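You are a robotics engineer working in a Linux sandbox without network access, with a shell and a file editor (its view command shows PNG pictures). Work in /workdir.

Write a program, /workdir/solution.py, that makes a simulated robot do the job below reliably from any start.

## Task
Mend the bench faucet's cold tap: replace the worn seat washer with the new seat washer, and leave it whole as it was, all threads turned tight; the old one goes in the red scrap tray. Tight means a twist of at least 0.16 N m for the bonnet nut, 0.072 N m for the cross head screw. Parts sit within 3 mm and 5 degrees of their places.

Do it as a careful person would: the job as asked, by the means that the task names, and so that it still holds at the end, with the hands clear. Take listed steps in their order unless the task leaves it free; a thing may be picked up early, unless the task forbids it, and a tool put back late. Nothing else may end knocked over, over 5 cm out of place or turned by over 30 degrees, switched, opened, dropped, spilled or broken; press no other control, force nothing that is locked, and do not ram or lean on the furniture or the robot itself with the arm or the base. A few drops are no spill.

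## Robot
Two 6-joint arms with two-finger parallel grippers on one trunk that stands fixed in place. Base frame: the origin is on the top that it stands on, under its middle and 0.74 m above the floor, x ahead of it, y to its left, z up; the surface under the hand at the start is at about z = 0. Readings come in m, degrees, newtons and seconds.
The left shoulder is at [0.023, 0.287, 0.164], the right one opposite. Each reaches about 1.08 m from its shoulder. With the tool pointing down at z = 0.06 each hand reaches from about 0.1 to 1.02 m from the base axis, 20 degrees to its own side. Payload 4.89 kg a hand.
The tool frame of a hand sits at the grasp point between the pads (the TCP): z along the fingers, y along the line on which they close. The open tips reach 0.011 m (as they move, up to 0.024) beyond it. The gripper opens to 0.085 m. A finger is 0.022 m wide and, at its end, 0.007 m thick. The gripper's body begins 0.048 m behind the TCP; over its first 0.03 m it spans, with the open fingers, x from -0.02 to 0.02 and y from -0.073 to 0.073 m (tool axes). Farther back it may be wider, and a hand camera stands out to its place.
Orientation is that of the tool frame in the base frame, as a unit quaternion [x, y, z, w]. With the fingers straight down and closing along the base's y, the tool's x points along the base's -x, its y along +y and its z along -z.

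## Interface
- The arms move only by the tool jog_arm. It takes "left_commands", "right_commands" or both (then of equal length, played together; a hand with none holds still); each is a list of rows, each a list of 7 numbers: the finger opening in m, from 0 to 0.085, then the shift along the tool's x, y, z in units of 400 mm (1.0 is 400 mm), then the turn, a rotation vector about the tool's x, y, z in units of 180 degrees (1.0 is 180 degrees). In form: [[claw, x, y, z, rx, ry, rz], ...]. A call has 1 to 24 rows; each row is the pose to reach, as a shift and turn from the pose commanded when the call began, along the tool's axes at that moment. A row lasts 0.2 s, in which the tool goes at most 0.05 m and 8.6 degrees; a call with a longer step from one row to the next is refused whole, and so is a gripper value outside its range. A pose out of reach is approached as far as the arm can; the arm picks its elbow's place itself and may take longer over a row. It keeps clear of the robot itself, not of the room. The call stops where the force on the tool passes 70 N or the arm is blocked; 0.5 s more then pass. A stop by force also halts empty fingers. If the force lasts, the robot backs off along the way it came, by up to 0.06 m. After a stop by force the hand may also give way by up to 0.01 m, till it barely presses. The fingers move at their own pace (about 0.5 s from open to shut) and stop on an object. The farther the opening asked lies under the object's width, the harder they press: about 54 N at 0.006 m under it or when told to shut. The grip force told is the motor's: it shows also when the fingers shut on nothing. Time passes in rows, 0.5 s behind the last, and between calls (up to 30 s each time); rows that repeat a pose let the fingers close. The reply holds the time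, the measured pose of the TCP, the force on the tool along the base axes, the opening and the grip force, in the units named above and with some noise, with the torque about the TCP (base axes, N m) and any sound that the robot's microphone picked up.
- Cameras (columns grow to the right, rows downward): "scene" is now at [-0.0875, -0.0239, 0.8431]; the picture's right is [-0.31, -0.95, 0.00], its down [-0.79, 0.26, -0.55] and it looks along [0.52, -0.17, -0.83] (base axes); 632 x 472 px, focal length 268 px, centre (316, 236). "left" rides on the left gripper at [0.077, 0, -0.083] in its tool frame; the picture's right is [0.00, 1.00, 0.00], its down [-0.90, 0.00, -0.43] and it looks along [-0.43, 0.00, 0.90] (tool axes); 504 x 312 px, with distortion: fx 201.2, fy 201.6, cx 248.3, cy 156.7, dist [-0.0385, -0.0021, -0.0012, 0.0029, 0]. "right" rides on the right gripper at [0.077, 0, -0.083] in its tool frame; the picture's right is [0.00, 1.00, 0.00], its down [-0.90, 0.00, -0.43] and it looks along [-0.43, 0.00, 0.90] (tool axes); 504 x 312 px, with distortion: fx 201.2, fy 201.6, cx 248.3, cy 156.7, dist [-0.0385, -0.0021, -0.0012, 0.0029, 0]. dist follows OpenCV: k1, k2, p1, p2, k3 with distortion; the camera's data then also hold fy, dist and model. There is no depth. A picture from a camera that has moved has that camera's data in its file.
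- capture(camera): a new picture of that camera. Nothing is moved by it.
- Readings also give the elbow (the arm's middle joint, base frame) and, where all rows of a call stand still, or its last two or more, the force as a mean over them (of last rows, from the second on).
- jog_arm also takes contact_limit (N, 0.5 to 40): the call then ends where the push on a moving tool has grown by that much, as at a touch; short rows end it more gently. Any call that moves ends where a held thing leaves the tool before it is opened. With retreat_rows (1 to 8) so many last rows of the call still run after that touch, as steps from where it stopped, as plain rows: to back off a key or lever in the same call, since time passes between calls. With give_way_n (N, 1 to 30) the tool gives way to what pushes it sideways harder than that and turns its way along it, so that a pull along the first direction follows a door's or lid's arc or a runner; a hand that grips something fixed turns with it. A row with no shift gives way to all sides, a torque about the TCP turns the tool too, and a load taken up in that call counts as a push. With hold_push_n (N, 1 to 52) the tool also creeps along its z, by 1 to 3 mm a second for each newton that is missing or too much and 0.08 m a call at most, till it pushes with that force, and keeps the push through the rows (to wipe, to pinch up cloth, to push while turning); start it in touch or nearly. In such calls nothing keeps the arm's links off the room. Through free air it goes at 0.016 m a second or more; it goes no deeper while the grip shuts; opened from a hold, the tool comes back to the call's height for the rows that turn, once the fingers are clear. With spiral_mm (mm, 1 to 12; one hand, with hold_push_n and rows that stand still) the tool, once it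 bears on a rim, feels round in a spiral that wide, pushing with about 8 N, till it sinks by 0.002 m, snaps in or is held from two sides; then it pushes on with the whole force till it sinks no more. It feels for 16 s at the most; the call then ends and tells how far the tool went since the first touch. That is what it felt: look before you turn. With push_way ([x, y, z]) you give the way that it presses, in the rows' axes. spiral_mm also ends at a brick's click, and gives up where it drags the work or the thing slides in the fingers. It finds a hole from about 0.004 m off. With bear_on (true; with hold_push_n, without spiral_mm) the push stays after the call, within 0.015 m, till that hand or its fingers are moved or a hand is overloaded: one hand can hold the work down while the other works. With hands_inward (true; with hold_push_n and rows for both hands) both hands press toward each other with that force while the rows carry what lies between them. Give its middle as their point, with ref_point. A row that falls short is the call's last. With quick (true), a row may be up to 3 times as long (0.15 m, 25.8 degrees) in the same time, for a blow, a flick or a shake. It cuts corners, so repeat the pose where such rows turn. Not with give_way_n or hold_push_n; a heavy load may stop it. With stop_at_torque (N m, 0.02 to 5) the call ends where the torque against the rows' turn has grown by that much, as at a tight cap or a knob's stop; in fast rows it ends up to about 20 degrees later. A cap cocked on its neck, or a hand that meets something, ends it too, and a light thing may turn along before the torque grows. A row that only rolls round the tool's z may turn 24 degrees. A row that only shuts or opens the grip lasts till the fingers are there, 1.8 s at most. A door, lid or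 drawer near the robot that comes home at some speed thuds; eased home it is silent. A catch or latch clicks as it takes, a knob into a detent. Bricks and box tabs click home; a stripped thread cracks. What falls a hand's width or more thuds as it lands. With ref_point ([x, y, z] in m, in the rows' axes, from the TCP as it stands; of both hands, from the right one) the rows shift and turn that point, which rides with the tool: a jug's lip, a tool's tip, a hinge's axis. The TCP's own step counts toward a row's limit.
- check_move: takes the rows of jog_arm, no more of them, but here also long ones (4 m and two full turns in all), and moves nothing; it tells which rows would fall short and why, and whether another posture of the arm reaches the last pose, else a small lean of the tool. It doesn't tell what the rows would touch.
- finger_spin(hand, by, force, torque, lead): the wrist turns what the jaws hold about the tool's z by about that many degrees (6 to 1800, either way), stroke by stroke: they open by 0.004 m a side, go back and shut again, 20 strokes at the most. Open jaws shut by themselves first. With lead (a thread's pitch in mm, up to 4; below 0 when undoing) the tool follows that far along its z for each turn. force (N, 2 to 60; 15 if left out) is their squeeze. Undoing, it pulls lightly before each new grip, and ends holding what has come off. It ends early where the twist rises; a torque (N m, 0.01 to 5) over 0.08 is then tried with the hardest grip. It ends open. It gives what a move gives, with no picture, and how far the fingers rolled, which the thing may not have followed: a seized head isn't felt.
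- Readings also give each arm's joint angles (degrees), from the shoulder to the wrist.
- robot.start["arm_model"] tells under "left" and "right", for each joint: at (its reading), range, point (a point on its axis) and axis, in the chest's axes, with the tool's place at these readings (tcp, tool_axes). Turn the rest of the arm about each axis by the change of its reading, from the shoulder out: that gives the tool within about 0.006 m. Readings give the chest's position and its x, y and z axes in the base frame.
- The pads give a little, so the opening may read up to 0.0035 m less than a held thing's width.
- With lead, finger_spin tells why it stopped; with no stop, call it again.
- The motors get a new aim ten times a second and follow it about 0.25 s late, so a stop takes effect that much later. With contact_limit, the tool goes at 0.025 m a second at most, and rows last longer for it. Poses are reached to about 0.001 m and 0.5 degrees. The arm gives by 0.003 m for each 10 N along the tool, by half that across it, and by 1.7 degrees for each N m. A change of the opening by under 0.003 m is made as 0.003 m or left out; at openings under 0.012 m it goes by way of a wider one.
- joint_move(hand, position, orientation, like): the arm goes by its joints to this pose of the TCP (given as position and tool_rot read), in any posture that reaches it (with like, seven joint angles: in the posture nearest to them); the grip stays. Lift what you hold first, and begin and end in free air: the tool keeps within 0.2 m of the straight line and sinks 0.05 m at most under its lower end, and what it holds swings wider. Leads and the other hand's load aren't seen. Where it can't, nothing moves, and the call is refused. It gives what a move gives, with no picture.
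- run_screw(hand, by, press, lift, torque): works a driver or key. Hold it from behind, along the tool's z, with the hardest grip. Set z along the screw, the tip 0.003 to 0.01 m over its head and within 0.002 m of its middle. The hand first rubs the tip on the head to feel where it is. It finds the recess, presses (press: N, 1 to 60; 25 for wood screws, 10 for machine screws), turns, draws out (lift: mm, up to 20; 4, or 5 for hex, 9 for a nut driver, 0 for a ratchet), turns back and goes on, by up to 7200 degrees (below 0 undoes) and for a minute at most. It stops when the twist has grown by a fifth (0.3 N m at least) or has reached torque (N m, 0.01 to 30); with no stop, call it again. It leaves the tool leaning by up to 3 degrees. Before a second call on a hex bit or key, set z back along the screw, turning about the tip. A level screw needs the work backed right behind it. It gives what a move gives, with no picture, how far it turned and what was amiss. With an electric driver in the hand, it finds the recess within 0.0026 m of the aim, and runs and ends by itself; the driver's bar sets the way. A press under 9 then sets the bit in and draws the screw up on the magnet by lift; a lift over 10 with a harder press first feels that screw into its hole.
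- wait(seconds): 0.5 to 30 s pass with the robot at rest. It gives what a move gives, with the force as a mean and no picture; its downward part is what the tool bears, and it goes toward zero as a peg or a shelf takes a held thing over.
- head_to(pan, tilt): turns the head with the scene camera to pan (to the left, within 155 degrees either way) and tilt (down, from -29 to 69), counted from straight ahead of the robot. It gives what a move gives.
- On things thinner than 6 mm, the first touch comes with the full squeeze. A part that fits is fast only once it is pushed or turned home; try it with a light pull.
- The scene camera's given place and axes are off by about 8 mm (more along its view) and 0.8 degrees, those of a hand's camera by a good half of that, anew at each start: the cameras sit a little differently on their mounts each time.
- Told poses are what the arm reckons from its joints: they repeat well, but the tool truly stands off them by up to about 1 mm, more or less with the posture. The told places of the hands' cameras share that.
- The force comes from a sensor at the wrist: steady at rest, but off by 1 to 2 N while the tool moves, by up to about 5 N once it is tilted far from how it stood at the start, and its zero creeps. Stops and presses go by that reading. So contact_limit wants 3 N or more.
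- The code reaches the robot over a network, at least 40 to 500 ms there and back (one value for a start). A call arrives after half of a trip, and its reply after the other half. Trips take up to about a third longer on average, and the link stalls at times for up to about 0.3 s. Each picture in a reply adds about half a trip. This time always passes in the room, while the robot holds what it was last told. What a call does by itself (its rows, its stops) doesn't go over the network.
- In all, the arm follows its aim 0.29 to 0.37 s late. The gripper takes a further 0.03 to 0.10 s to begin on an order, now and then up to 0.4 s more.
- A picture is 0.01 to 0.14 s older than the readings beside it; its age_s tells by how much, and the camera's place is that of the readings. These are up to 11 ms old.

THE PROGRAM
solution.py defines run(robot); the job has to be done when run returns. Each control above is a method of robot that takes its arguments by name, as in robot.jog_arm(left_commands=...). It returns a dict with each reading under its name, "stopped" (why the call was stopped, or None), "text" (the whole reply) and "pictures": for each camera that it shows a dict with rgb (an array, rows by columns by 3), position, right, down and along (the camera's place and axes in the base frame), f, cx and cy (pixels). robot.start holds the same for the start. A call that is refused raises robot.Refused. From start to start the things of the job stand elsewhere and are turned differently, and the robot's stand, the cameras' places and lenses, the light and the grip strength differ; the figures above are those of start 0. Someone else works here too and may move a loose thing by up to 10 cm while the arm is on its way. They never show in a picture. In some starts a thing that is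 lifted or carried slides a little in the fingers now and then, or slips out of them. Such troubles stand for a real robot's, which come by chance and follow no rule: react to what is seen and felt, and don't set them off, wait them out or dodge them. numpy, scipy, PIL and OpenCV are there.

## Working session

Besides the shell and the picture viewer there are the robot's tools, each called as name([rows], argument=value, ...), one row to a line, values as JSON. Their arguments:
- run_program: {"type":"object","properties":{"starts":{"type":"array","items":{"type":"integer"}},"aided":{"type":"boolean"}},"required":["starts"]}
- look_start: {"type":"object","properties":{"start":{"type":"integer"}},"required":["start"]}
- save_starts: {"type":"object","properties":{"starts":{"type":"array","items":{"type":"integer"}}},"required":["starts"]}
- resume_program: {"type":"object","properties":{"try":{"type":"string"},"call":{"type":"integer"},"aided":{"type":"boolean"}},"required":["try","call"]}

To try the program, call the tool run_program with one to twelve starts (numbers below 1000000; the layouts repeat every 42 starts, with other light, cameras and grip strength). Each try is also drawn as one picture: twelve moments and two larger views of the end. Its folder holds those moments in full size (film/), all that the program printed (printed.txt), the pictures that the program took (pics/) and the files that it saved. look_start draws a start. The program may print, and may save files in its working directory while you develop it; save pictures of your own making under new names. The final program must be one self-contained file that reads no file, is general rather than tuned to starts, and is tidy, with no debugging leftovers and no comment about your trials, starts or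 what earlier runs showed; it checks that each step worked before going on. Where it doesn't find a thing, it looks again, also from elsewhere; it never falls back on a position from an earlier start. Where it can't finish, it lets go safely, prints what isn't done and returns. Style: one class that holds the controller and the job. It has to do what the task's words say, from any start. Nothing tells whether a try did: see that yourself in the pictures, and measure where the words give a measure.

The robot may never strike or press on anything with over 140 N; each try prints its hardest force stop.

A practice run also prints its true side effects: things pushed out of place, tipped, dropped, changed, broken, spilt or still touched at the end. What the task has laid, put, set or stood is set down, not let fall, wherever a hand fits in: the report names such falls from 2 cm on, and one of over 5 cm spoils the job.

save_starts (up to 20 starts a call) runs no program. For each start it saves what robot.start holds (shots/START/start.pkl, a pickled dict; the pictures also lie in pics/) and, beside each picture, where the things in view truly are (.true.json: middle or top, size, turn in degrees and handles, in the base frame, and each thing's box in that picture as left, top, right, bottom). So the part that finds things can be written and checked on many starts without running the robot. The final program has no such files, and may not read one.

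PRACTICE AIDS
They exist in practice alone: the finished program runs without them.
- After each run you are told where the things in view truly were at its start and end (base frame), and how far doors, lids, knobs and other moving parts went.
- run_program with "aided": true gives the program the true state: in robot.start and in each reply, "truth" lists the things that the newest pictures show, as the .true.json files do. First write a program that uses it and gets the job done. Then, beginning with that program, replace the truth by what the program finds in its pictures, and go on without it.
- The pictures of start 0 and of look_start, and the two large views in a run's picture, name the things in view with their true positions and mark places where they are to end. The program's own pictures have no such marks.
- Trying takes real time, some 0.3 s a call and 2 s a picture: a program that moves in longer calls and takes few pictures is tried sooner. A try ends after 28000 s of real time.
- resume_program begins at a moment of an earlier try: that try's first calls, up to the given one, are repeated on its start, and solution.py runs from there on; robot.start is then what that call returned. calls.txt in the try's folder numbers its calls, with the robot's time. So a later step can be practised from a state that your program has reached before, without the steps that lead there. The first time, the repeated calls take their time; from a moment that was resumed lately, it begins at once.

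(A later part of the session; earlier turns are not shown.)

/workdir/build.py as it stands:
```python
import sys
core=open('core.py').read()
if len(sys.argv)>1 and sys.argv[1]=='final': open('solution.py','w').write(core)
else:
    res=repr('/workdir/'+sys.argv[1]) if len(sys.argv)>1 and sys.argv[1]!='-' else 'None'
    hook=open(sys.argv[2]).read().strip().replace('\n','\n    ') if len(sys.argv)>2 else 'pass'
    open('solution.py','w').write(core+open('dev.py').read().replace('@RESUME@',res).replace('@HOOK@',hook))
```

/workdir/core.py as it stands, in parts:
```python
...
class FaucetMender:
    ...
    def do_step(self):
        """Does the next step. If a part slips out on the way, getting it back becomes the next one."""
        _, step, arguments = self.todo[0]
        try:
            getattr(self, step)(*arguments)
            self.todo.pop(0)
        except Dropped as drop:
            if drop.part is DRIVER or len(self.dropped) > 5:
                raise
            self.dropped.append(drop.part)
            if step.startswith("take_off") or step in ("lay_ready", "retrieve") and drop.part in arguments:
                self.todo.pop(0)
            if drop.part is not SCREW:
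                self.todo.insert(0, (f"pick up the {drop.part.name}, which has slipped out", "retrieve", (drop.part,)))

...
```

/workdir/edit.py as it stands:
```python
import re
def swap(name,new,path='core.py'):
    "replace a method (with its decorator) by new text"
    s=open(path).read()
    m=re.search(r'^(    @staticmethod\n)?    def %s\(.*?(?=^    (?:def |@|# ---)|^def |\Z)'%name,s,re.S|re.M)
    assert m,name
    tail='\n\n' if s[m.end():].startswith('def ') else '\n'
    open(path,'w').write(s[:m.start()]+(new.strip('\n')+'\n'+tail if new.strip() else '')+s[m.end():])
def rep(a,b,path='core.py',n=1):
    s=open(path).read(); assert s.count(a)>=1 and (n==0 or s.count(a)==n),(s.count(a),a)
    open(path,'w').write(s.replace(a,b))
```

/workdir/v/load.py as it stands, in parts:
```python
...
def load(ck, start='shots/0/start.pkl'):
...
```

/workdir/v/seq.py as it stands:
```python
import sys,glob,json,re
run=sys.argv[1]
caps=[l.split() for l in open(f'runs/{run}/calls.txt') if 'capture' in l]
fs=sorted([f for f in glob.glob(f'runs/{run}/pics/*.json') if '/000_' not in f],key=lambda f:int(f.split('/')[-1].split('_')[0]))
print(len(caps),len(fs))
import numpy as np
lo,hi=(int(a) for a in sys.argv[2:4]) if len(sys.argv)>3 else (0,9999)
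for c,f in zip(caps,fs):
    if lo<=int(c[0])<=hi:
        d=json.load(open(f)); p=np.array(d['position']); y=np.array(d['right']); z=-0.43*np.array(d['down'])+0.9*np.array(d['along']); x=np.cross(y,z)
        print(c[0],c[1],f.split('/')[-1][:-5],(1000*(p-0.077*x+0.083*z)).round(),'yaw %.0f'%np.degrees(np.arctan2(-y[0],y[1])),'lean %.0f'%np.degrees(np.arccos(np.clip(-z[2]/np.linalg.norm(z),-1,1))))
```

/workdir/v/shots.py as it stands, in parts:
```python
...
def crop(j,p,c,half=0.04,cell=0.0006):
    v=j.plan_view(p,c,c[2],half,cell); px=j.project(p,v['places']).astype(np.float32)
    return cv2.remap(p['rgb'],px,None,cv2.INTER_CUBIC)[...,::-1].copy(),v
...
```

run_program(starts=[122,123,124,125,126,127,128,129,130,131,132,133])

```text
start 122: the program ran to its end; ended at 1141 s after 644 calls; force stops 0; side effects: none; picture: runs/080_start122/film.png
truly, at the start (base frame, m): bench faucet middle [0.27, -0.017, 0.077], turned -86.0 degrees; fluted cold handle middle [0.302, -0.066, 0.116], turned -86.0 degrees; blue button cap middle [0.302, -0.066, 0.144], turned -86.0 degrees; scrap top [0.281, -0.254, 0.004], turned -105.0 degrees; faucet leaflet middle [0.575, -0.01, 0.133], turned -90.0 degrees; short cross screwdriver middle [0.361, 0.291, 0.086], turned -90.0 degrees
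truly, at the end (base frame, m): bench faucet middle [0.269, -0.017, 0.077], turned -87.0 degrees; fluted cold handle middle [0.301, -0.066, 0.116], turned -87.0 degrees; blue button cap middle [0.301, -0.066, 0.144], turned -87.0 degrees; scrap top [0.283, -0.254, 0.004], turned -104.0 degrees; short cross screwdriver middle [0.361, 0.291, 0.086], turned -90.0 degrees; faucet parts board middle [0.299, 0.311, 0.03], turned -90.0 degrees; red shop towel middle [0.273, -0.574, 0.018], its own corners [[0.229, -0.565, 0.001], [0.193, -0.632, 0.015], [0.312, -0.722, 0.003], [0.291, -0.447, 0.001]], 33% lying open
The cold tap has its new washer and is whole again.

start 123: the program ran to its end; ended at 1271 s after 667 calls; force stops 0; side effects: none; picture: runs/080_start123/film.png
truly, at the start (base frame, m): bench faucet middle [0.355, 0.151, 0.077], turned -65.0 degrees; fluted cold handle middle [0.402, 0.117, 0.116], turned -65.0 degrees; blue button cap middle [0.402, 0.117, 0.144], turned -65.0 degrees; scrap top [0.297, -0.121, 0.004], turned -77.0 degrees; short cross screwdriver middle [0.371, 0.442, 0.086], turned -84.0 degrees; faucet leaflet middle [0.623, 0.097, 0.133], turned -91.0 degrees; faucet parts board middle [0.308, 0.455, 0.03], turned -84.0 degrees; red scrap tray middle [0.297, -0.121, 0.011], turned -77.0 degrees
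truly, at the end (base frame, m): bench faucet middle [0.355, 0.151, 0.077], turned -65.0 degrees; fluted cold handle middle [0.403, 0.117, 0.116], turned -65.0 degrees; blue button cap middle [0.403, 0.117, 0.144], turned -47.0 degrees; worn seat washer middle [0.296, -0.12, 0.01], turned -52.0 degrees; scrap top [0.297, -0.121, 0.004], turned -77.0 degrees; short cross screwdriver middle [0.37, 0.441, 0.086], turned -90.0 degrees; faucet parts board middle [0.306, 0.455, 0.03], turned -84.0 degrees; faucet leaflet middle [0.623, 0.097, 0.133], turned -91.0 degrees
The cold tap has its new washer and is whole again.

start 124: the program ran to its end; ended at 1003 s after 610 calls; force stops 0; side effects: none; picture: runs/080_start124/film.png
truly, at the start (base frame, m): bench faucet middle [0.243, 0.011, 0.077], turned -79.0 degrees; fluted cold handle middle [0.281, -0.033, 0.116], turned -79.0 degrees; blue button cap middle [0.281, -0.033, 0.144], turned -79.0 degrees; scrap top [0.299, -0.283, 0.004], turned -104.0 degrees; faucet leaflet middle [0.623, 0.012, 0.133], turned -88.0 degrees; short cross screwdriver middle [0.377, 0.343, 0.086], turned -84.0 degrees
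truly, at the end (base frame, m): bench faucet middle [0.242, 0.011, 0.077], turned -79.0 degrees; fluted cold handle middle [0.28, -0.033, 0.116], turned -79.0 degrees; blue button cap middle [0.28, -0.033, 0.144], turned -79.0 degrees; bonnet nut middle [0.28, -0.033, 0.099], turned 73.0 degrees; worn seat washer middle [0.32, -0.267, 0.01], turned -59.0 degrees; scrap top [0.299, -0.283, 0.004], turned -104.0 degrees; short cross screwdriver middle [0.374, 0.343, 0.086], turned -84.0 degrees; faucet parts board middle [0.311, 0.355, 0.03], turned -84.0 degrees; red shop towel middle [0.323, -0.524, 0.018], its own corners [[0.279, -0.515, 0.001], [0.243, -0.582, 0.015], [0.361, -0.673, 0.003], [0.341, -0.397, 0.001]], 33% lying open
The cold tap has its new washer and is whole again.

start 125: the program ran to its end; ended at 1334 s after 744 calls; force stops 0; side effects: none; picture: runs/080_start125/film.png
truly, at the start (base frame, m): bench faucet middle [0.241, -0.141, 0.077], turned -120.0 degrees; fluted cold handle middle [0.241, -0.2, 0.116], turned -120.0 degrees; blue button cap middle [0.241, -0.2, 0.144], turned -120.0 degrees; scrap top [0.318, -0.473, 0.004], turned -104.0 degrees; short cross screwdriver middle [0.384, 0.158, 0.086], turned -98.0 degrees; faucet leaflet middle [0.617, -0.17, 0.133], turned -94.0 degrees; red scrap tray middle [0.318, -0.473, 0.011], turned -104.0 degrees; red shop towel middle [0.323, -0.724, 0.018], its own corners [[0.279, -0.715, 0.001], [0.244, -0.782, 0.015], [0.362, -0.872, 0.003], [0.341, -0.597, 0.001]], 33% lying open
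truly, at the end (base frame, m): bench faucet middle [0.241, -0.141, 0.077], turned -120.0 degrees; new seat washer middle [0.241, -0.199, 0.096], turned 50.0 degrees; fluted cold handle middle [0.241, -0.2, 0.116], turned -167.0 degrees; blue button cap middle [0.241, -0.2, 0.144], turned -120.0 degrees; worn seat washer middle [0.318, -0.471, 0.01], turned 139.0 degrees; scrap top [0.318, -0.473, 0.004], turned -104.0 degrees; faucet leaflet middle [0.617, -0.17, 0.133], turned -94.0 degrees
The cold tap has its new washer and is whole again.

start 126: the program ran to its end; ended at 1395 s after 747 calls; force stops 0; side effects: none; picture: runs/080_start126/film.png
truly, at the start (base frame, m): bench faucet middle [0.255, 0.044, 0.077], turned -82.0 degrees; fluted cold handle middle [0.291, -0.002, 0.116], turned -82.0 degrees; blue button cap middle [0.291, -0.002, 0.144], turned -82.0 degrees; scrap top [0.316, -0.243, 0.004], turned -65.0 degrees; faucet leaflet middle [0.616, -0.011, 0.133], turned -86.0 degrees; short cross screwdriver middle [0.389, 0.34, 0.086], turned -87.0 degrees; red scrap tray middle [0.316, -0.243, 0.011], turned -65.0 degrees
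truly, at the end (base frame, m): bench faucet middle [0.255, 0.044, 0.077], turned -82.0 degrees; fluted cold handle middle [0.291, -0.002, 0.116], turned -84.0 degrees; blue button cap middle [0.291, -0.002, 0.144], turned -82.0 degrees; bonnet nut middle [0.291, -0.002, 0.099], turned 76.0 degrees; scrap top [0.316, -0.243, 0.004], turned -65.0 degrees; short cross screwdriver middle [0.388, 0.341, 0.086], turned -87.0 degrees; faucet parts board middle [0.325, 0.356, 0.03], turned -87.0 degrees; red shop towel middle [0.323, -0.524, 0.018], its own corners [[0.279, -0.515, 0.001], [0.243, -0.582, 0.015], [0.361, -0.673, 0.003], [0.341, -0.397, 0.001]], 33% lying open
The cold tap has its new washer and is whole again.

start 127: the program ran to its end; ended at 1090 s after 601 calls; force stops 0; side effects: none; picture: runs/080_start127/film.png
truly, at the start (base frame, m): bench faucet middle [0.37, -0.067, 0.077], turned -77.0 degrees; fluted cold handle middle [0.409, -0.11, 0.116], turned -77.0 degrees; blue button cap middle [0.409, -0.11, 0.144], turned -77.0 degrees; scrap top [0.302, -0.315, 0.004], turned -117.0 degrees; short cross screwdriver middle [0.4, 0.221, 0.086], turned -86.0 degrees; faucet leaflet middle [0.617, -0.075, 0.133], turned -90.0 degrees; faucet parts board middle [0.337, 0.235, 0.03], turned -86.0 degrees
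truly, at the end (base frame, m): bench faucet middle [0.369, -0.067, 0.077], turned -77.0 degrees; new seat washer middle [0.409, -0.11, 0.096], turned 31.0 degrees; fluted cold handle middle [0.409, -0.11, 0.116], turned -73.0 degrees; blue button cap middle [0.409, -0.11, 0.144], turned -77.0 degrees; worn seat washer middle [0.302, -0.314, 0.01], turned 173.0 degrees; scrap top [0.302, -0.315, 0.004], turned -117.0 degrees; red scrap tray middle [0.302, -0.315, 0.011], turned -117.0 degrees
The cold tap has its new washer and is whole again.

start 128: the program ran to its end; ended at 1487 s after 902 calls; force stops 0; side effects: none; picture: runs/080_start128/film.png
truly, at the start (base frame, m): bench faucet middle [0.28, -0.101, 0.077], turned -89.0 degrees; fluted cold handle middle [0.31, -0.152, 0.116], turned -89.0 degrees; blue button cap middle [0.31, -0.152, 0.144], turned -89.0 degrees; scrap top [0.329, -0.403, 0.004], turned -112.0 degrees; faucet leaflet middle [0.621, -0.181, 0.133], turned -88.0 degrees; red scrap tray middle [0.329, -0.403, 0.011], turned -112.0 degrees; red shop towel middle [0.323, -0.674, 0.018], its own corners [[0.279, -0.665, 0.001], [0.243, -0.732, 0.015], [0.362, -0.822, 0.003], [0.341, -0.547, 0.001]], 33% lying open; short cross screwdriver middle [0.352, 0.21, 0.086], turned -99.0 degrees
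truly, at the end (base frame, m): bench faucet middle [0.28, -0.102, 0.077], turned -89.0 degrees; new seat washer middle [0.31, -0.152, 0.096], turned -34.0 degrees; fluted cold handle middle [0.31, -0.152, 0.116], turned -89.0 degrees; blue button cap middle [0.31, -0.152, 0.144], turned -78.0 degrees; worn seat washer middle [0.328, -0.403, 0.01], turned 154.0 degrees; scrap top [0.329, -0.403, 0.004], turned -112.0 degrees; red scrap tray middle [0.329, -0.403, 0.011], turned -112.0 degrees; faucet leaflet middle [0.621, -0.181, 0.133], turned -88.0 degrees
The cold tap has its new washer and is whole again.

start 129: the program ran to its end; ended at 1135 s after 629 calls; force stops 0; side effects: none; picture: runs/080_start129/film.png
truly, at the start (base frame, m): bench faucet middle [0.232, -0.174, 0.077], turned -128.0 degrees; fluted cold handle middle [0.224, -0.231, 0.116], turned -128.0 degrees; blue button cap middle [0.224, -0.231, 0.144], turned -128.0 degrees; faucet leaflet middle [0.525, -0.143, 0.133], turned -90.0 degrees; short cross screwdriver middle [0.32, 0.138, 0.086], turned -89.0 degrees; red shop towel middle [0.223, -0.724, 0.018], its own corners [[0.179, -0.715, 0.001], [0.144, -0.782, 0.015], [0.262, -0.872, 0.003], [0.241, -0.597, 0.001]], 33% lying open
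truly, at the end (base frame, m): bench faucet middle [0.232, -0.173, 0.077], turned -128.0 degrees; new seat washer middle [0.223, -0.231, 0.096], turned 19.0 degrees; fluted cold handle middle [0.223, -0.231, 0.116], turned -124.0 degrees; blue button cap middle [0.224, -0.231, 0.144], turned -128.0 degrees; worn seat washer middle [0.213, -0.443, 0.01], turned 174.0 degrees; scrap top [0.213, -0.446, 0.004], turned -88.0 degrees; faucet leaflet middle [0.525, -0.143, 0.133], turned -90.0 degrees
The cold tap has its new washer and is whole again.

start 130: the program ran to its end; ended at 1057 s after 599 calls; force stops 0; side effects: none; picture: runs/080_start130/film.png
truly, at the start (base frame, m): bench faucet middle [0.301, 0.018, 0.077], turned -114.0 degrees; fluted cold handle middle [0.308, -0.04, 0.116], turned -114.0 degrees; blue button cap middle [0.308, -0.04, 0.144], turned -114.0 degrees; scrap top [0.31, -0.283, 0.004], turned -103.0 degrees; faucet leaflet middle [0.616, 0.075, 0.133], turned -90.0 degrees; short cross screwdriver middle [0.376, 0.357, 0.086], turned -80.0 degrees
truly, at the end (base frame, m): bench faucet middle [0.301, 0.018, 0.077], turned -114.0 degrees; fluted cold handle middle [0.308, -0.04, 0.116], turned -114.0 degrees; blue button cap middle [0.308, -0.04, 0.144], turned -114.0 degrees; bonnet nut middle [0.307, -0.04, 0.099], turned 75.0 degrees; worn seat washer middle [0.315, -0.263, 0.01], turned -59.0 degrees; scrap top [0.31, -0.283, 0.004], turned -103.0 degrees; short cross screwdriver middle [0.374, 0.355, 0.086], turned -80.0 degrees; faucet parts board middle [0.312, 0.365, 0.03], turned -80.0 degrees; red shop towel middle [0.323, -0.524, 0.018], its own corners [[0.279, -0.515, 0.001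], [0.243, -0.582, 0.015], [0.361, -0.673, 0.003], [0.341, -0.397, 0.001]], 33% lying open
The cold tap has its new washer and is whole again.

start 131: the program ran to its end; ended at 1033 s after 597 calls; force stops 0; side effects: none; picture: runs/080_start131/film.png
truly, at the start (base frame, m): bench faucet middle [0.306, 0.067, 0.077], turned -137.0 degrees; fluted cold handle middle [0.289, 0.011, 0.116], turned -137.0 degrees; blue button cap middle [0.289, 0.011, 0.144], turned -137.0 degrees; scrap top [0.34, -0.205, 0.004], turned -120.0 degrees; short cross screwdriver middle [0.445, 0.379, 0.086], turned -98.0 degrees; faucet leaflet middle [0.614, -0.009, 0.133], turned -92.0 degrees; red scrap tray middle [0.34, -0.205, 0.011], turned -120.0 degrees; faucet parts board middle [0.387, 0.407, 0.03], turned -98.0 degrees
truly, at the end (base frame, m): bench faucet middle [0.306, 0.067, 0.077], turned -137.0 degrees; fluted cold handle middle [0.288, 0.012, 0.116], turned -137.0 degrees; blue button cap middle [0.288, 0.011, 0.144], turned -137.0 degrees; bonnet nut middle [0.288, 0.012, 0.099], turned 18.0 degrees; worn seat washer middle [0.341, -0.204, 0.01], turned 126.0 degrees; scrap top [0.34, -0.205, 0.004], turned -120.0 degrees; short cross screwdriver middle [0.442, 0.378, 0.086], turned -99.0 degrees; faucet parts board middle [0.387, 0.407, 0.03], turned -98.0 degrees; red shop towel middle [0.323, -0.524, 0.018], its own corners [[0.279, -0.515, 0.001], [0.243, -0.582, 0.015], [0.361, -0.673, 0.003], [0.341, -0.397, 0.001]], 33% lying open
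The cold tap has its new washer and is whole again.

start 132: the program ran to its end; ended at 1147 s after 644 calls; force stops 0; side effects: none; picture: runs/080_start132/film.png
truly, at the start (base frame, m): bench faucet middle [0.266, 0.115, 0.077], turned -56.0 degrees; fluted cold handle middle [0.319, 0.089, 0.116], turned -56.0 degrees; blue button cap middle [0.319, 0.089, 0.144], turned -56.0 degrees; scrap top [0.318, -0.134, 0.004], turned -96.0 degrees; faucet leaflet middle [0.624, 0.096, 0.133], turned -90.0 degrees; short cross screwdriver middle [0.423, 0.468, 0.086], turned -90.0 degrees; red scrap tray middle [0.318, -0.134, 0.011], turned -96.0 degrees
truly, at the end (base frame, m): bench faucet middle [0.266, 0.114, 0.077], turned -56.0 degrees; fluted cold handle middle [0.319, 0.088, 0.116], turned -56.0 degrees; blue button cap middle [0.319, 0.088, 0.144], turned -56.0 degrees; bonnet nut middle [0.319, 0.088, 0.099], turned 88.0 degrees; scrap top [0.318, -0.134, 0.004], turned -96.0 degrees; short cross screwdriver middle [0.419, 0.467, 0.086], turned -90.0 degrees; faucet leaflet middle [0.624, 0.096, 0.133], turned -90.0 degrees
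The cold tap has its new washer and is whole again.

start 133: the program ran to its end; ended at 1115 s after 600 calls; force stops 0; side effects: none; picture: runs/080_start133/film.png
truly, at the start (base frame, m): bench faucet middle [0.289, -0.122, 0.077], turned -63.0 degrees; fluted cold handle middle [0.337, -0.155, 0.116], turned -63.0 degrees; blue button cap middle [0.337, -0.155, 0.144], turned -63.0 degrees; scrap top [0.339, -0.388, 0.004], turned -73.0 degrees; faucet leaflet middle [0.61, -0.012, 0.133], turned -85.0 degrees; short cross screwdriver middle [0.358, 0.214, 0.086], turned -81.0 degrees; red shop towel middle [0.323, -0.674, 0.018], its own corners [[0.279, -0.665, 0.001], [0.243, -0.732, 0.015], [0.361, -0.823, 0.003], [0.341, -0.547, 0.001]], 33% lying open
truly, at the end (base frame, m): bench faucet middle [0.288, -0.123, 0.077], turned -64.0 degrees; new seat washer middle [0.336, -0.156, 0.096], turned 82.0 degrees; fluted cold handle middle [0.336, -0.156, 0.116], turned -69.0 degrees; blue button cap middle [0.336, -0.156, 0.144], turned -63.0 degrees; worn seat washer middle [0.34, -0.389, 0.01], turned -22.0 degrees; scrap top [0.339, -0.388, 0.004], turned -73.0 degrees; red scrap tray middle [0.339, -0.388, 0.011], turned -73.0 degrees
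The cold tap has its new washer and is whole again.
```

```bash
cd /workdir && cat > v/lastfilm.py <<'EOF'
import sys,glob,numpy as np
from PIL import Image, ImageDraw
t=[]
for s in sys.argv[2:]:
    f=sorted(glob.glob('runs/%s_start%s/film/*.png'%(sys.argv[1],s)))[-1]
    im=Image.open(f).convert('RGB').crop((150,110,470,270)).resize((800,400),Image.LANCZOS); ImageDraw.Draw(im).text((4,4),s,fill=(255,255,0)); t.append(np.array(im))
if len(t)%2: t.append(0*t[0])
Image.fromarray(np.vstack([np.hstack(t[i:i+2]) for i in range(0,len(t),2)])).save('v/o.png')
EOF
python v/lastfilm.py 080 122 126 132 128; for s in 122 123 124 125 126 127 128 129 130 131 132 133; do echo -n "$s: "; python v/seq.py 080_start$s | awk '{z=$0; if (z ~ /31[6-9]\.\]/) printf "%s ", $2}'; echo; done
python - <<'EOF'
import glob,pickle,re
for d in ('041_start32','044_start54','072_start18','050_start67','068_start87','068_start90','068_start94','068_start97'):
    cks=sorted(glob.glob('runs/%s/x_ck*.pkl'%d),key=lambda f:int(re.findall(r'ck(\d+)',f)[0]))
    o=[]
    for f in cks:
        t=pickle.load(open(f,'rb'))['true']; o.append(round((t['fluted cold handle']['yaw']-t['bench faucet']['yaw']+180)%360-180))
    print(d,o)
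EOF
```

```text
122: 
123: 
124: 
125: 
126: 
127: 
128: 
129: 
130: 
131: 
132: 
133: 
041_start32 [0, 0, 0, 0, 0, 0, 0, 0, 0, 0, 0, 4, 4, 4, 4]
044_start54 [0, 0, 0, 0, 0, 0, 4, 4, 4, 4]
072_start18 [0, 0, 0, 0, -1, -1, -1, -1, -1, -1, -1, -1, -1, -5, -6, -6, -6]
050_start67 [0, 0, 0, 0, 0, 0, 0, 0, 0, 5]
068_start87 [0, 0, 0, 0, 0, 0, 0, 0, 0, 0, 0, 0, -2, -2, -2, -2]
068_start90 [0, 0, 0, 0, 0, 0, 0, 0, 0, 0, 0, 0, 4, 3, 3, 3]
068_start94 [0, 0, 0, 0, -1, -1, -1, -1, -1, -1, -1, -1, -1, -1, -1, -1]
068_start97 [0, 0, 0, 0, 0, 0, 0, 0, 0, 0, 0, 0, 0, 1, 1, 1]
```

View /workdir/v/o.png

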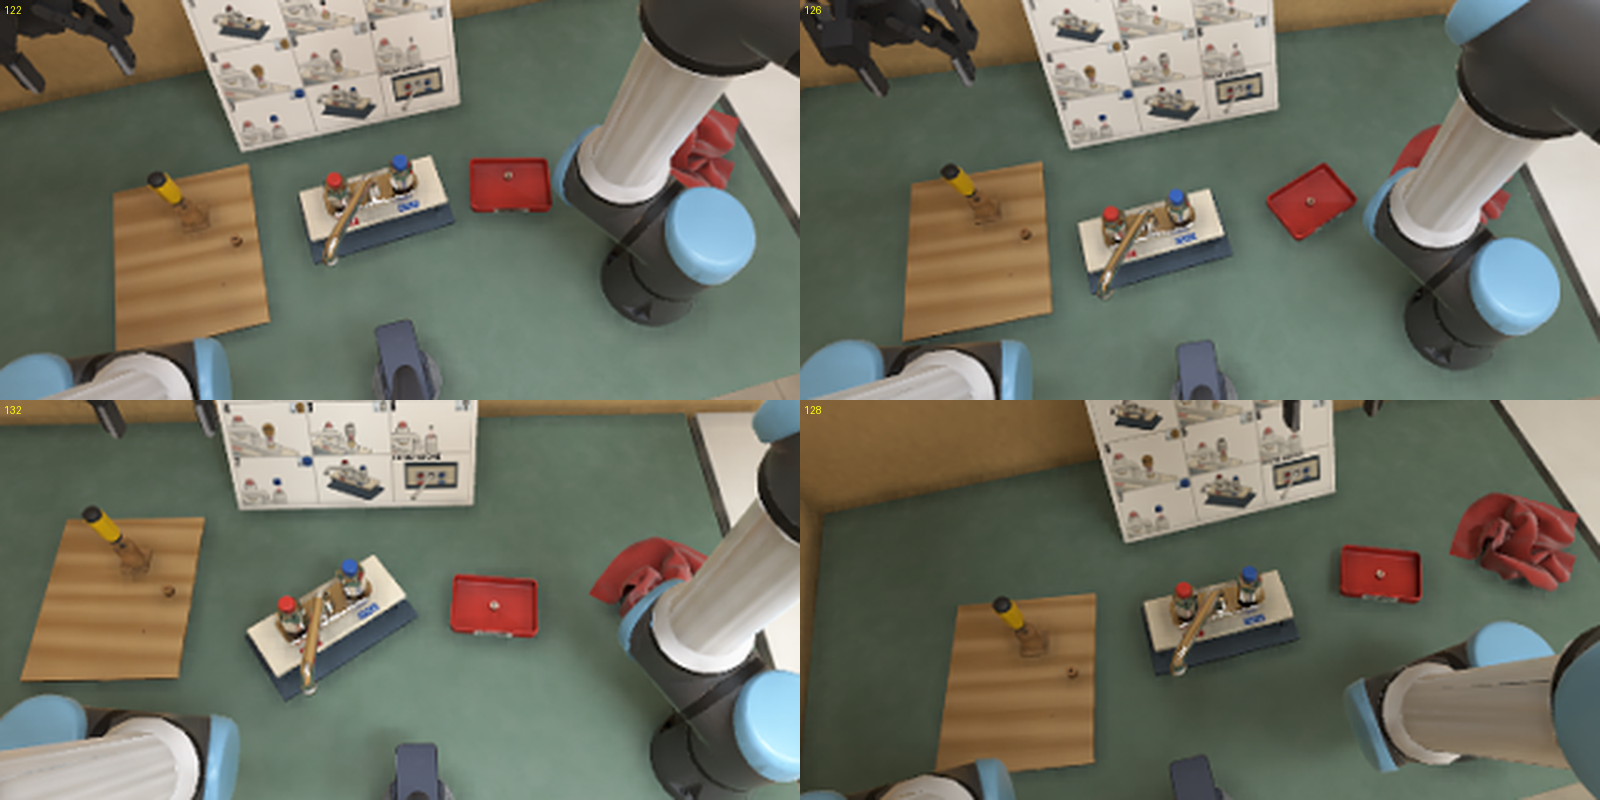

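```bash
cd /workdir && awk '/done: fit and tighten the bonnet/,/done: fit the handle/' runs/068_start90/x_log.txt | cut -c1-170; ls runs/068_start90/*.pkl | tr '\n' ' '; grep "park<take_off_handle\|pull<\|pull_free<take_off_handle" runs/068_start90/x_log.txt | cut -c1-150
```

```text
== call 477 t 894 done: fit and tighten the bonnet nut worker left tap-true [0.4 0.4]
479  895.4 l   318.3    88.4  209.7   -2.4   0.2 F   0.1  -0.1  -0.1 Tz  0.00 g 85.3  0N move<travel<look_from<pick_up<refit<refit_handle  
480  897.9 l   400.7   220.0  209.1  -56.2  -0.1 F   0.0  -0.5   0.6 Tz  0.01 g 85.3  0N move<travel<look_from<pick_up<refit<refit_handle  
481  899.6 l   400.4   220.7   99.0  -56.1  -0.2 F   0.2   0.0   0.8 Tz  0.01 g 85.3  0N move<travel<look_from<pick_up<refit<refit_handle  
482 capture snap<pick_up<refit<refit_handle
   ~find_part handle [0.4012 0.2194 0.    ] angle 135 n=0 err 2.0 true [0.4, 0.221, 0.024] tilt 0 yaw -56.0
483  902.2 l   400.2   220.7   99.0  -56.1  -0.2 F   0.5  -0.1   0.7 Tz  0.01 g 55.2  0N set_fingers<open_for<pick_up<refit<refit_handle  
484  903.5 l   400.4   220.5   89.0  -56.1  -0.2 F   0.1   0.1   1.0 Tz  0.01 g 55.2  0N move<settle<pick_up<refit<refit_handle  
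485  907.2 l   400.8   220.5   39.5  -56.1  -0.2 F  -0.3   0.4   1.0 Tz  0.02 g 55.2  0N feel<pick_up<refit<refit_handle  
486  908.5 l   400.8   220.5   39.5  -56.1  -0.2 F  -0.4   0.4   0.9 Tz  0.02 g 55.2  0N move<settle<pick_up<refit<refit_handle  
487  909.8 l   400.8   220.5   39.5  -56.1  -0.2 F  -0.2   0.4   1.3 Tz  0.01 g 55.2  0N move<settle<pick_up<refit<refit_handle  
488  911.1 l   399.8   220.1   38.4  -56.6   0.3 F   0.1   0.6   0.4 Tz  0.01 g 55.2  0N move<settle<pick_up<refit<refit_handle  
489  912.5 l   399.8   220.1   38.4  -56.5   0.3 F   0.1   1.5   0.8 Tz  0.00 g 55.2  0N move<settle<pick_up<refit<refit_handle  
490  914.6 l   399.9   220.0   39.4  -56.2   0.3 F   0.2   0.6   0.3 Tz  0.01 g 39.6 41N set_fingers<close_on<pick_up<refit<refit_handle  
491  916.1 l   399.6   220.2   69.1  -56.2   0.3 F  -0.1  -0.2  -0.9 Tz  0.00 g 39.6 41N move<rise<pick_up<refit<refit_handle  
   ~held 491 fluted cold handle [ 0.4  0.8 15.1] tilt 0 
   ~moved 491 cross head screw [0.4, 0.22, 0.042] -> [0.399, 0.22, 0.072] yaw 141.0 141.0 tilt 0
493  918.3 l   400.0   219.8  223.8  -56.2   0.3 F   0.2  -0.2  -0.7 Tz  0.00 g 39.6 40N move<travel<lower_onto_tap<put_on_tap<refit<refit_handle  
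   ~moved 493 cross head screw [0.399, 0.22, 0.072] -> [0.4, 0.22, 0.226] yaw 141.0 145.0 tilt 0
494  920.2 l   318.4    88.5  223.7  -56.2  -0.3 F   0.8  -0.3  -0.9 Tz  0.00 g 39.6 41N move<travel<lower_onto_tap<put_on_tap<refit<refit_handle  
   ~moved 494 cross head screw [0.4, 0.22, 0.226] -> [0.318, 0.089, 0.226] yaw 145.0 145.0 tilt 1
495  921.7 l   318.4    88.5  182.3  -56.2  -0.3 F   0.2  -0.2   0.3 Tz  0.02 g 39.6 41N move<settle<touch_down<lower_onto_tap<put_on_tap<refit<refit  
   ~moved 495 cross head screw [0.318, 0.089, 0.226] -> [0.319, 0.089, 0.185] yaw 145.0 145.0 tilt 1
496  925.7 l   318.9    88.3  131.1  -56.2   0.2 F   0.3   0.2   1.5 Tz  0.00 g 39.2 41N feel<touch_down<lower_onto_tap<put_on_tap<refit<refit_handle  STOP
   ~moved 496 cross head screw [0.319, 0.089, 0.185] -> [0.318, 0.088, 0.138] yaw 145.0 145.0 tilt 0
497  927.6 l   318.9    88.3  131.1  -56.2   0.2 F   0.1   0.3   0.3 Tz  0.01 g 55.6  0N set_fingers<open_for<press_on<press_home<refit<refit_handle  
498  929.5 l   318.6    88.7  178.1  -56.2   0.2 F   0.3  -0.4  -0.3 Tz  0.00 g 55.6  0N move<press_on<press_home<refit<refit_handle  
499  931.6 l   318.6    88.7  178.0  -56.2   0.2 F  -0.1  -0.2  -0.1 Tz  0.00 g 17.6  0N set_fingers<press_on<press_home<refit<refit_handle  
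500  932.9 l   318.6    88.7  178.0  -56.2   0.2 F   0.3  -0.2  -0.2 Tz  0.01 g 17.6  0N move<settle<touch_down<press_on<press_home<refit<refit_handl  
501  934.9 l   318.6    88.5  164.4  -56.2   0.2 F   0.8   0.0   2.0 Tz  0.01 g 17.6  0N feel<touch_down<press_on<press_home<refit<refit_handle  STOP
502  936.9 l   318.8    88.5  164.4  -56.2   0.2 F  -3.3   3.9  22.3 Tz  0.01 g 18.1  0N press_on<press_home<refit<refit_handle  
503  938.6 l   318.7    88.5  164.4  -56.2   0.2 F   0.2   0.5   3.9 Tz  0.02 g 17.6  0N bear<press_on<press_home<refit<refit_handle  
504  939.9 l   318.7    88.5  175.6  -56.2   0.2 F   0.2  -0.1   0.3 Tz  0.00 g 17.6  0N move<rise<press_on<press_home<refit<refit_handle  
   ~press_on handle 0.4
505  941.2 l   318.6    88.7  209.5  -56.2   0.2 F   0.2   0.5   0.1 Tz -0.01 g 17.6  0N move<travel<hover_over_tap<refit_handle  
506  942.9 l   318.6    88.7  209.4  -56.2   0.2 F   0.3   0.0   0.0 Tz  0.00 g 23.7  0N set_fingers<open_for<press_on<refit_handle  
507  944.4 l   318.5    88.4  183.9  -56.2   0.2 F   0.8   0.2   1.3 Tz  0.00 g 23.7  0N move<press_on<refit_handle  
508  946.3 l   318.6    88.4  183.9  -56.2   0.2 F   0.7   0.1   1.2 Tz  0.01 g  0.0 33N set_fingers<press_on<refit_handle  
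509  947.6 l   318.6    88.4  183.9  -56.2   0.2 F   0.8  -0.1   1.1 Tz  0.02 g  0.0 33N move<settle<touch_down<press_on<refit_handle  
510  949.6 l   318.5    88.2  169.3  -56.2   0.2 F  -0.3   0.2   2.3 Tz  0.00 g  0.0 31N feel<touch_down<press_on<refit_handle  STOP
511  950.9 l   318.3    88.4  180.9  -56.2   0.2 F   0.3  -0.1   0.2 Tz -0.01 g  0.0 33N move<rise<press_on<refit_handle  
   ~press_on screw -0.4
== call 511 t 951 done: fit the handle and its screw 
runs/068_start90/x_ck120.pkl runs/068_start90/x_ck139.pkl runs/068_start90/x_ck157.pkl runs/068_start90/x_ck277.pkl runs/068_start90/x_ck320.pkl runs/068_start90/x_ck342.pkl runs/068_start90/x_ck353.pkl runs/068_start90/x_ck362.pkl runs/068_start90/x_ck389.pkl runs/068_start90/x_ck413.pkl runs/068_start90/x_ck477.pkl runs/068_start90/x_ck511.pkl runs/068_start90/x_ck619.pkl runs/068_start90/x_ck648.pkl runs/068_start90/x_ck651.pkl runs/068_start90/x_ck7.pkl 268  482.3 l   318.7    88.4  139.1  -56.2  -0.1 F   0.4  -0.5  -0.5 Tz  0.01 g 39.6 41N pull_free<take_off_handle  
269  486.3 l   319.1    88.4  194.1  -56.2  -0.1 F   0.4   0.0  -1.2 Tz  0.00 g 39.6 40N feel<pull_free<take_off_handle  
272  488.1 l   319.0    88.5  224.2  -56.2  -0.1 F   0.4  -0.3  -1.1 Tz  0.01 g 39.6 41N move<travel<set_down<park<take_off_handle  
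273  490.1 l   400.1   219.8  223.8  -56.2  -0.1 F  -0.2   0.0  -0.1 Tz  0.02 g 39.6 41N move<travel<set_down<park<take_off_handle  
274  492.0 l   399.8   220.5   63.8  -56.2  -0.1 F   0.9  -0.1   0.1 Tz  0.02 g 39.6 41N move<travel<set_down<park<take_off_handle  
275  495.9 l   400.3   220.2   39.1  -56.2  -0.1 F   0.0  -0.5   1.1 Tz  0.02 g 39.6 40N feel<set_down<park<take_off_handle  STOP
276  497.9 l   400.3   220.2   39.1  -56.2  -0.1 F   0.1  -0.2   0.5 Tz  0.01 g 54.7  0N set_fingers<open_for<set_down<park<take_off_handle  
277  499.8 l   400.2   220.4   89.3  -56.2  -0.1 F  -0.3  -0.4   0.0 Tz  0.01 g 54.7  0N move<set_down<park<take_off_handle  
```

```bash
cd /workdir && python - <<'EOF'
import sys; sys.path.insert(0,'.')
from edit import *
rep('''            self.dropped.append(drop.part)
''','''            print(f"Looking for the {drop.part.name}, which has slipped out of the fingers.")
            self.dropped.append(drop.part)
''')
EOF
awk 'length>120' core.py; python -m pyflakes core.py 2>&1 | head; python - <<'EOF'
import ast,re
src=open('/workdir/core.py').read(); tree=ast.parse(src)
names=[n.name for n in ast.walk(tree) if isinstance(n,ast.FunctionDef)]+[t.id for n in tree.body if isinstance(n,ast.Assign) for t in n.targets if isinstance(t,ast.Name)]
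print('unused:',[n for n in names if len(re.findall(r'\b%s\b'%n,src))<2])
print([a.name for n in tree.body if isinstance(n,(ast.Import,ast.ImportFrom)) for a in n.names if len(re.findall(r'\b%s\b'%(a.asname or a.name),src))<2])
EOF
cp core.py old/core_081.py; python build.py final && cmp core.py solution.py
```

```text
python3.13: No module named pyflakes
unused: ['run']
[]
```

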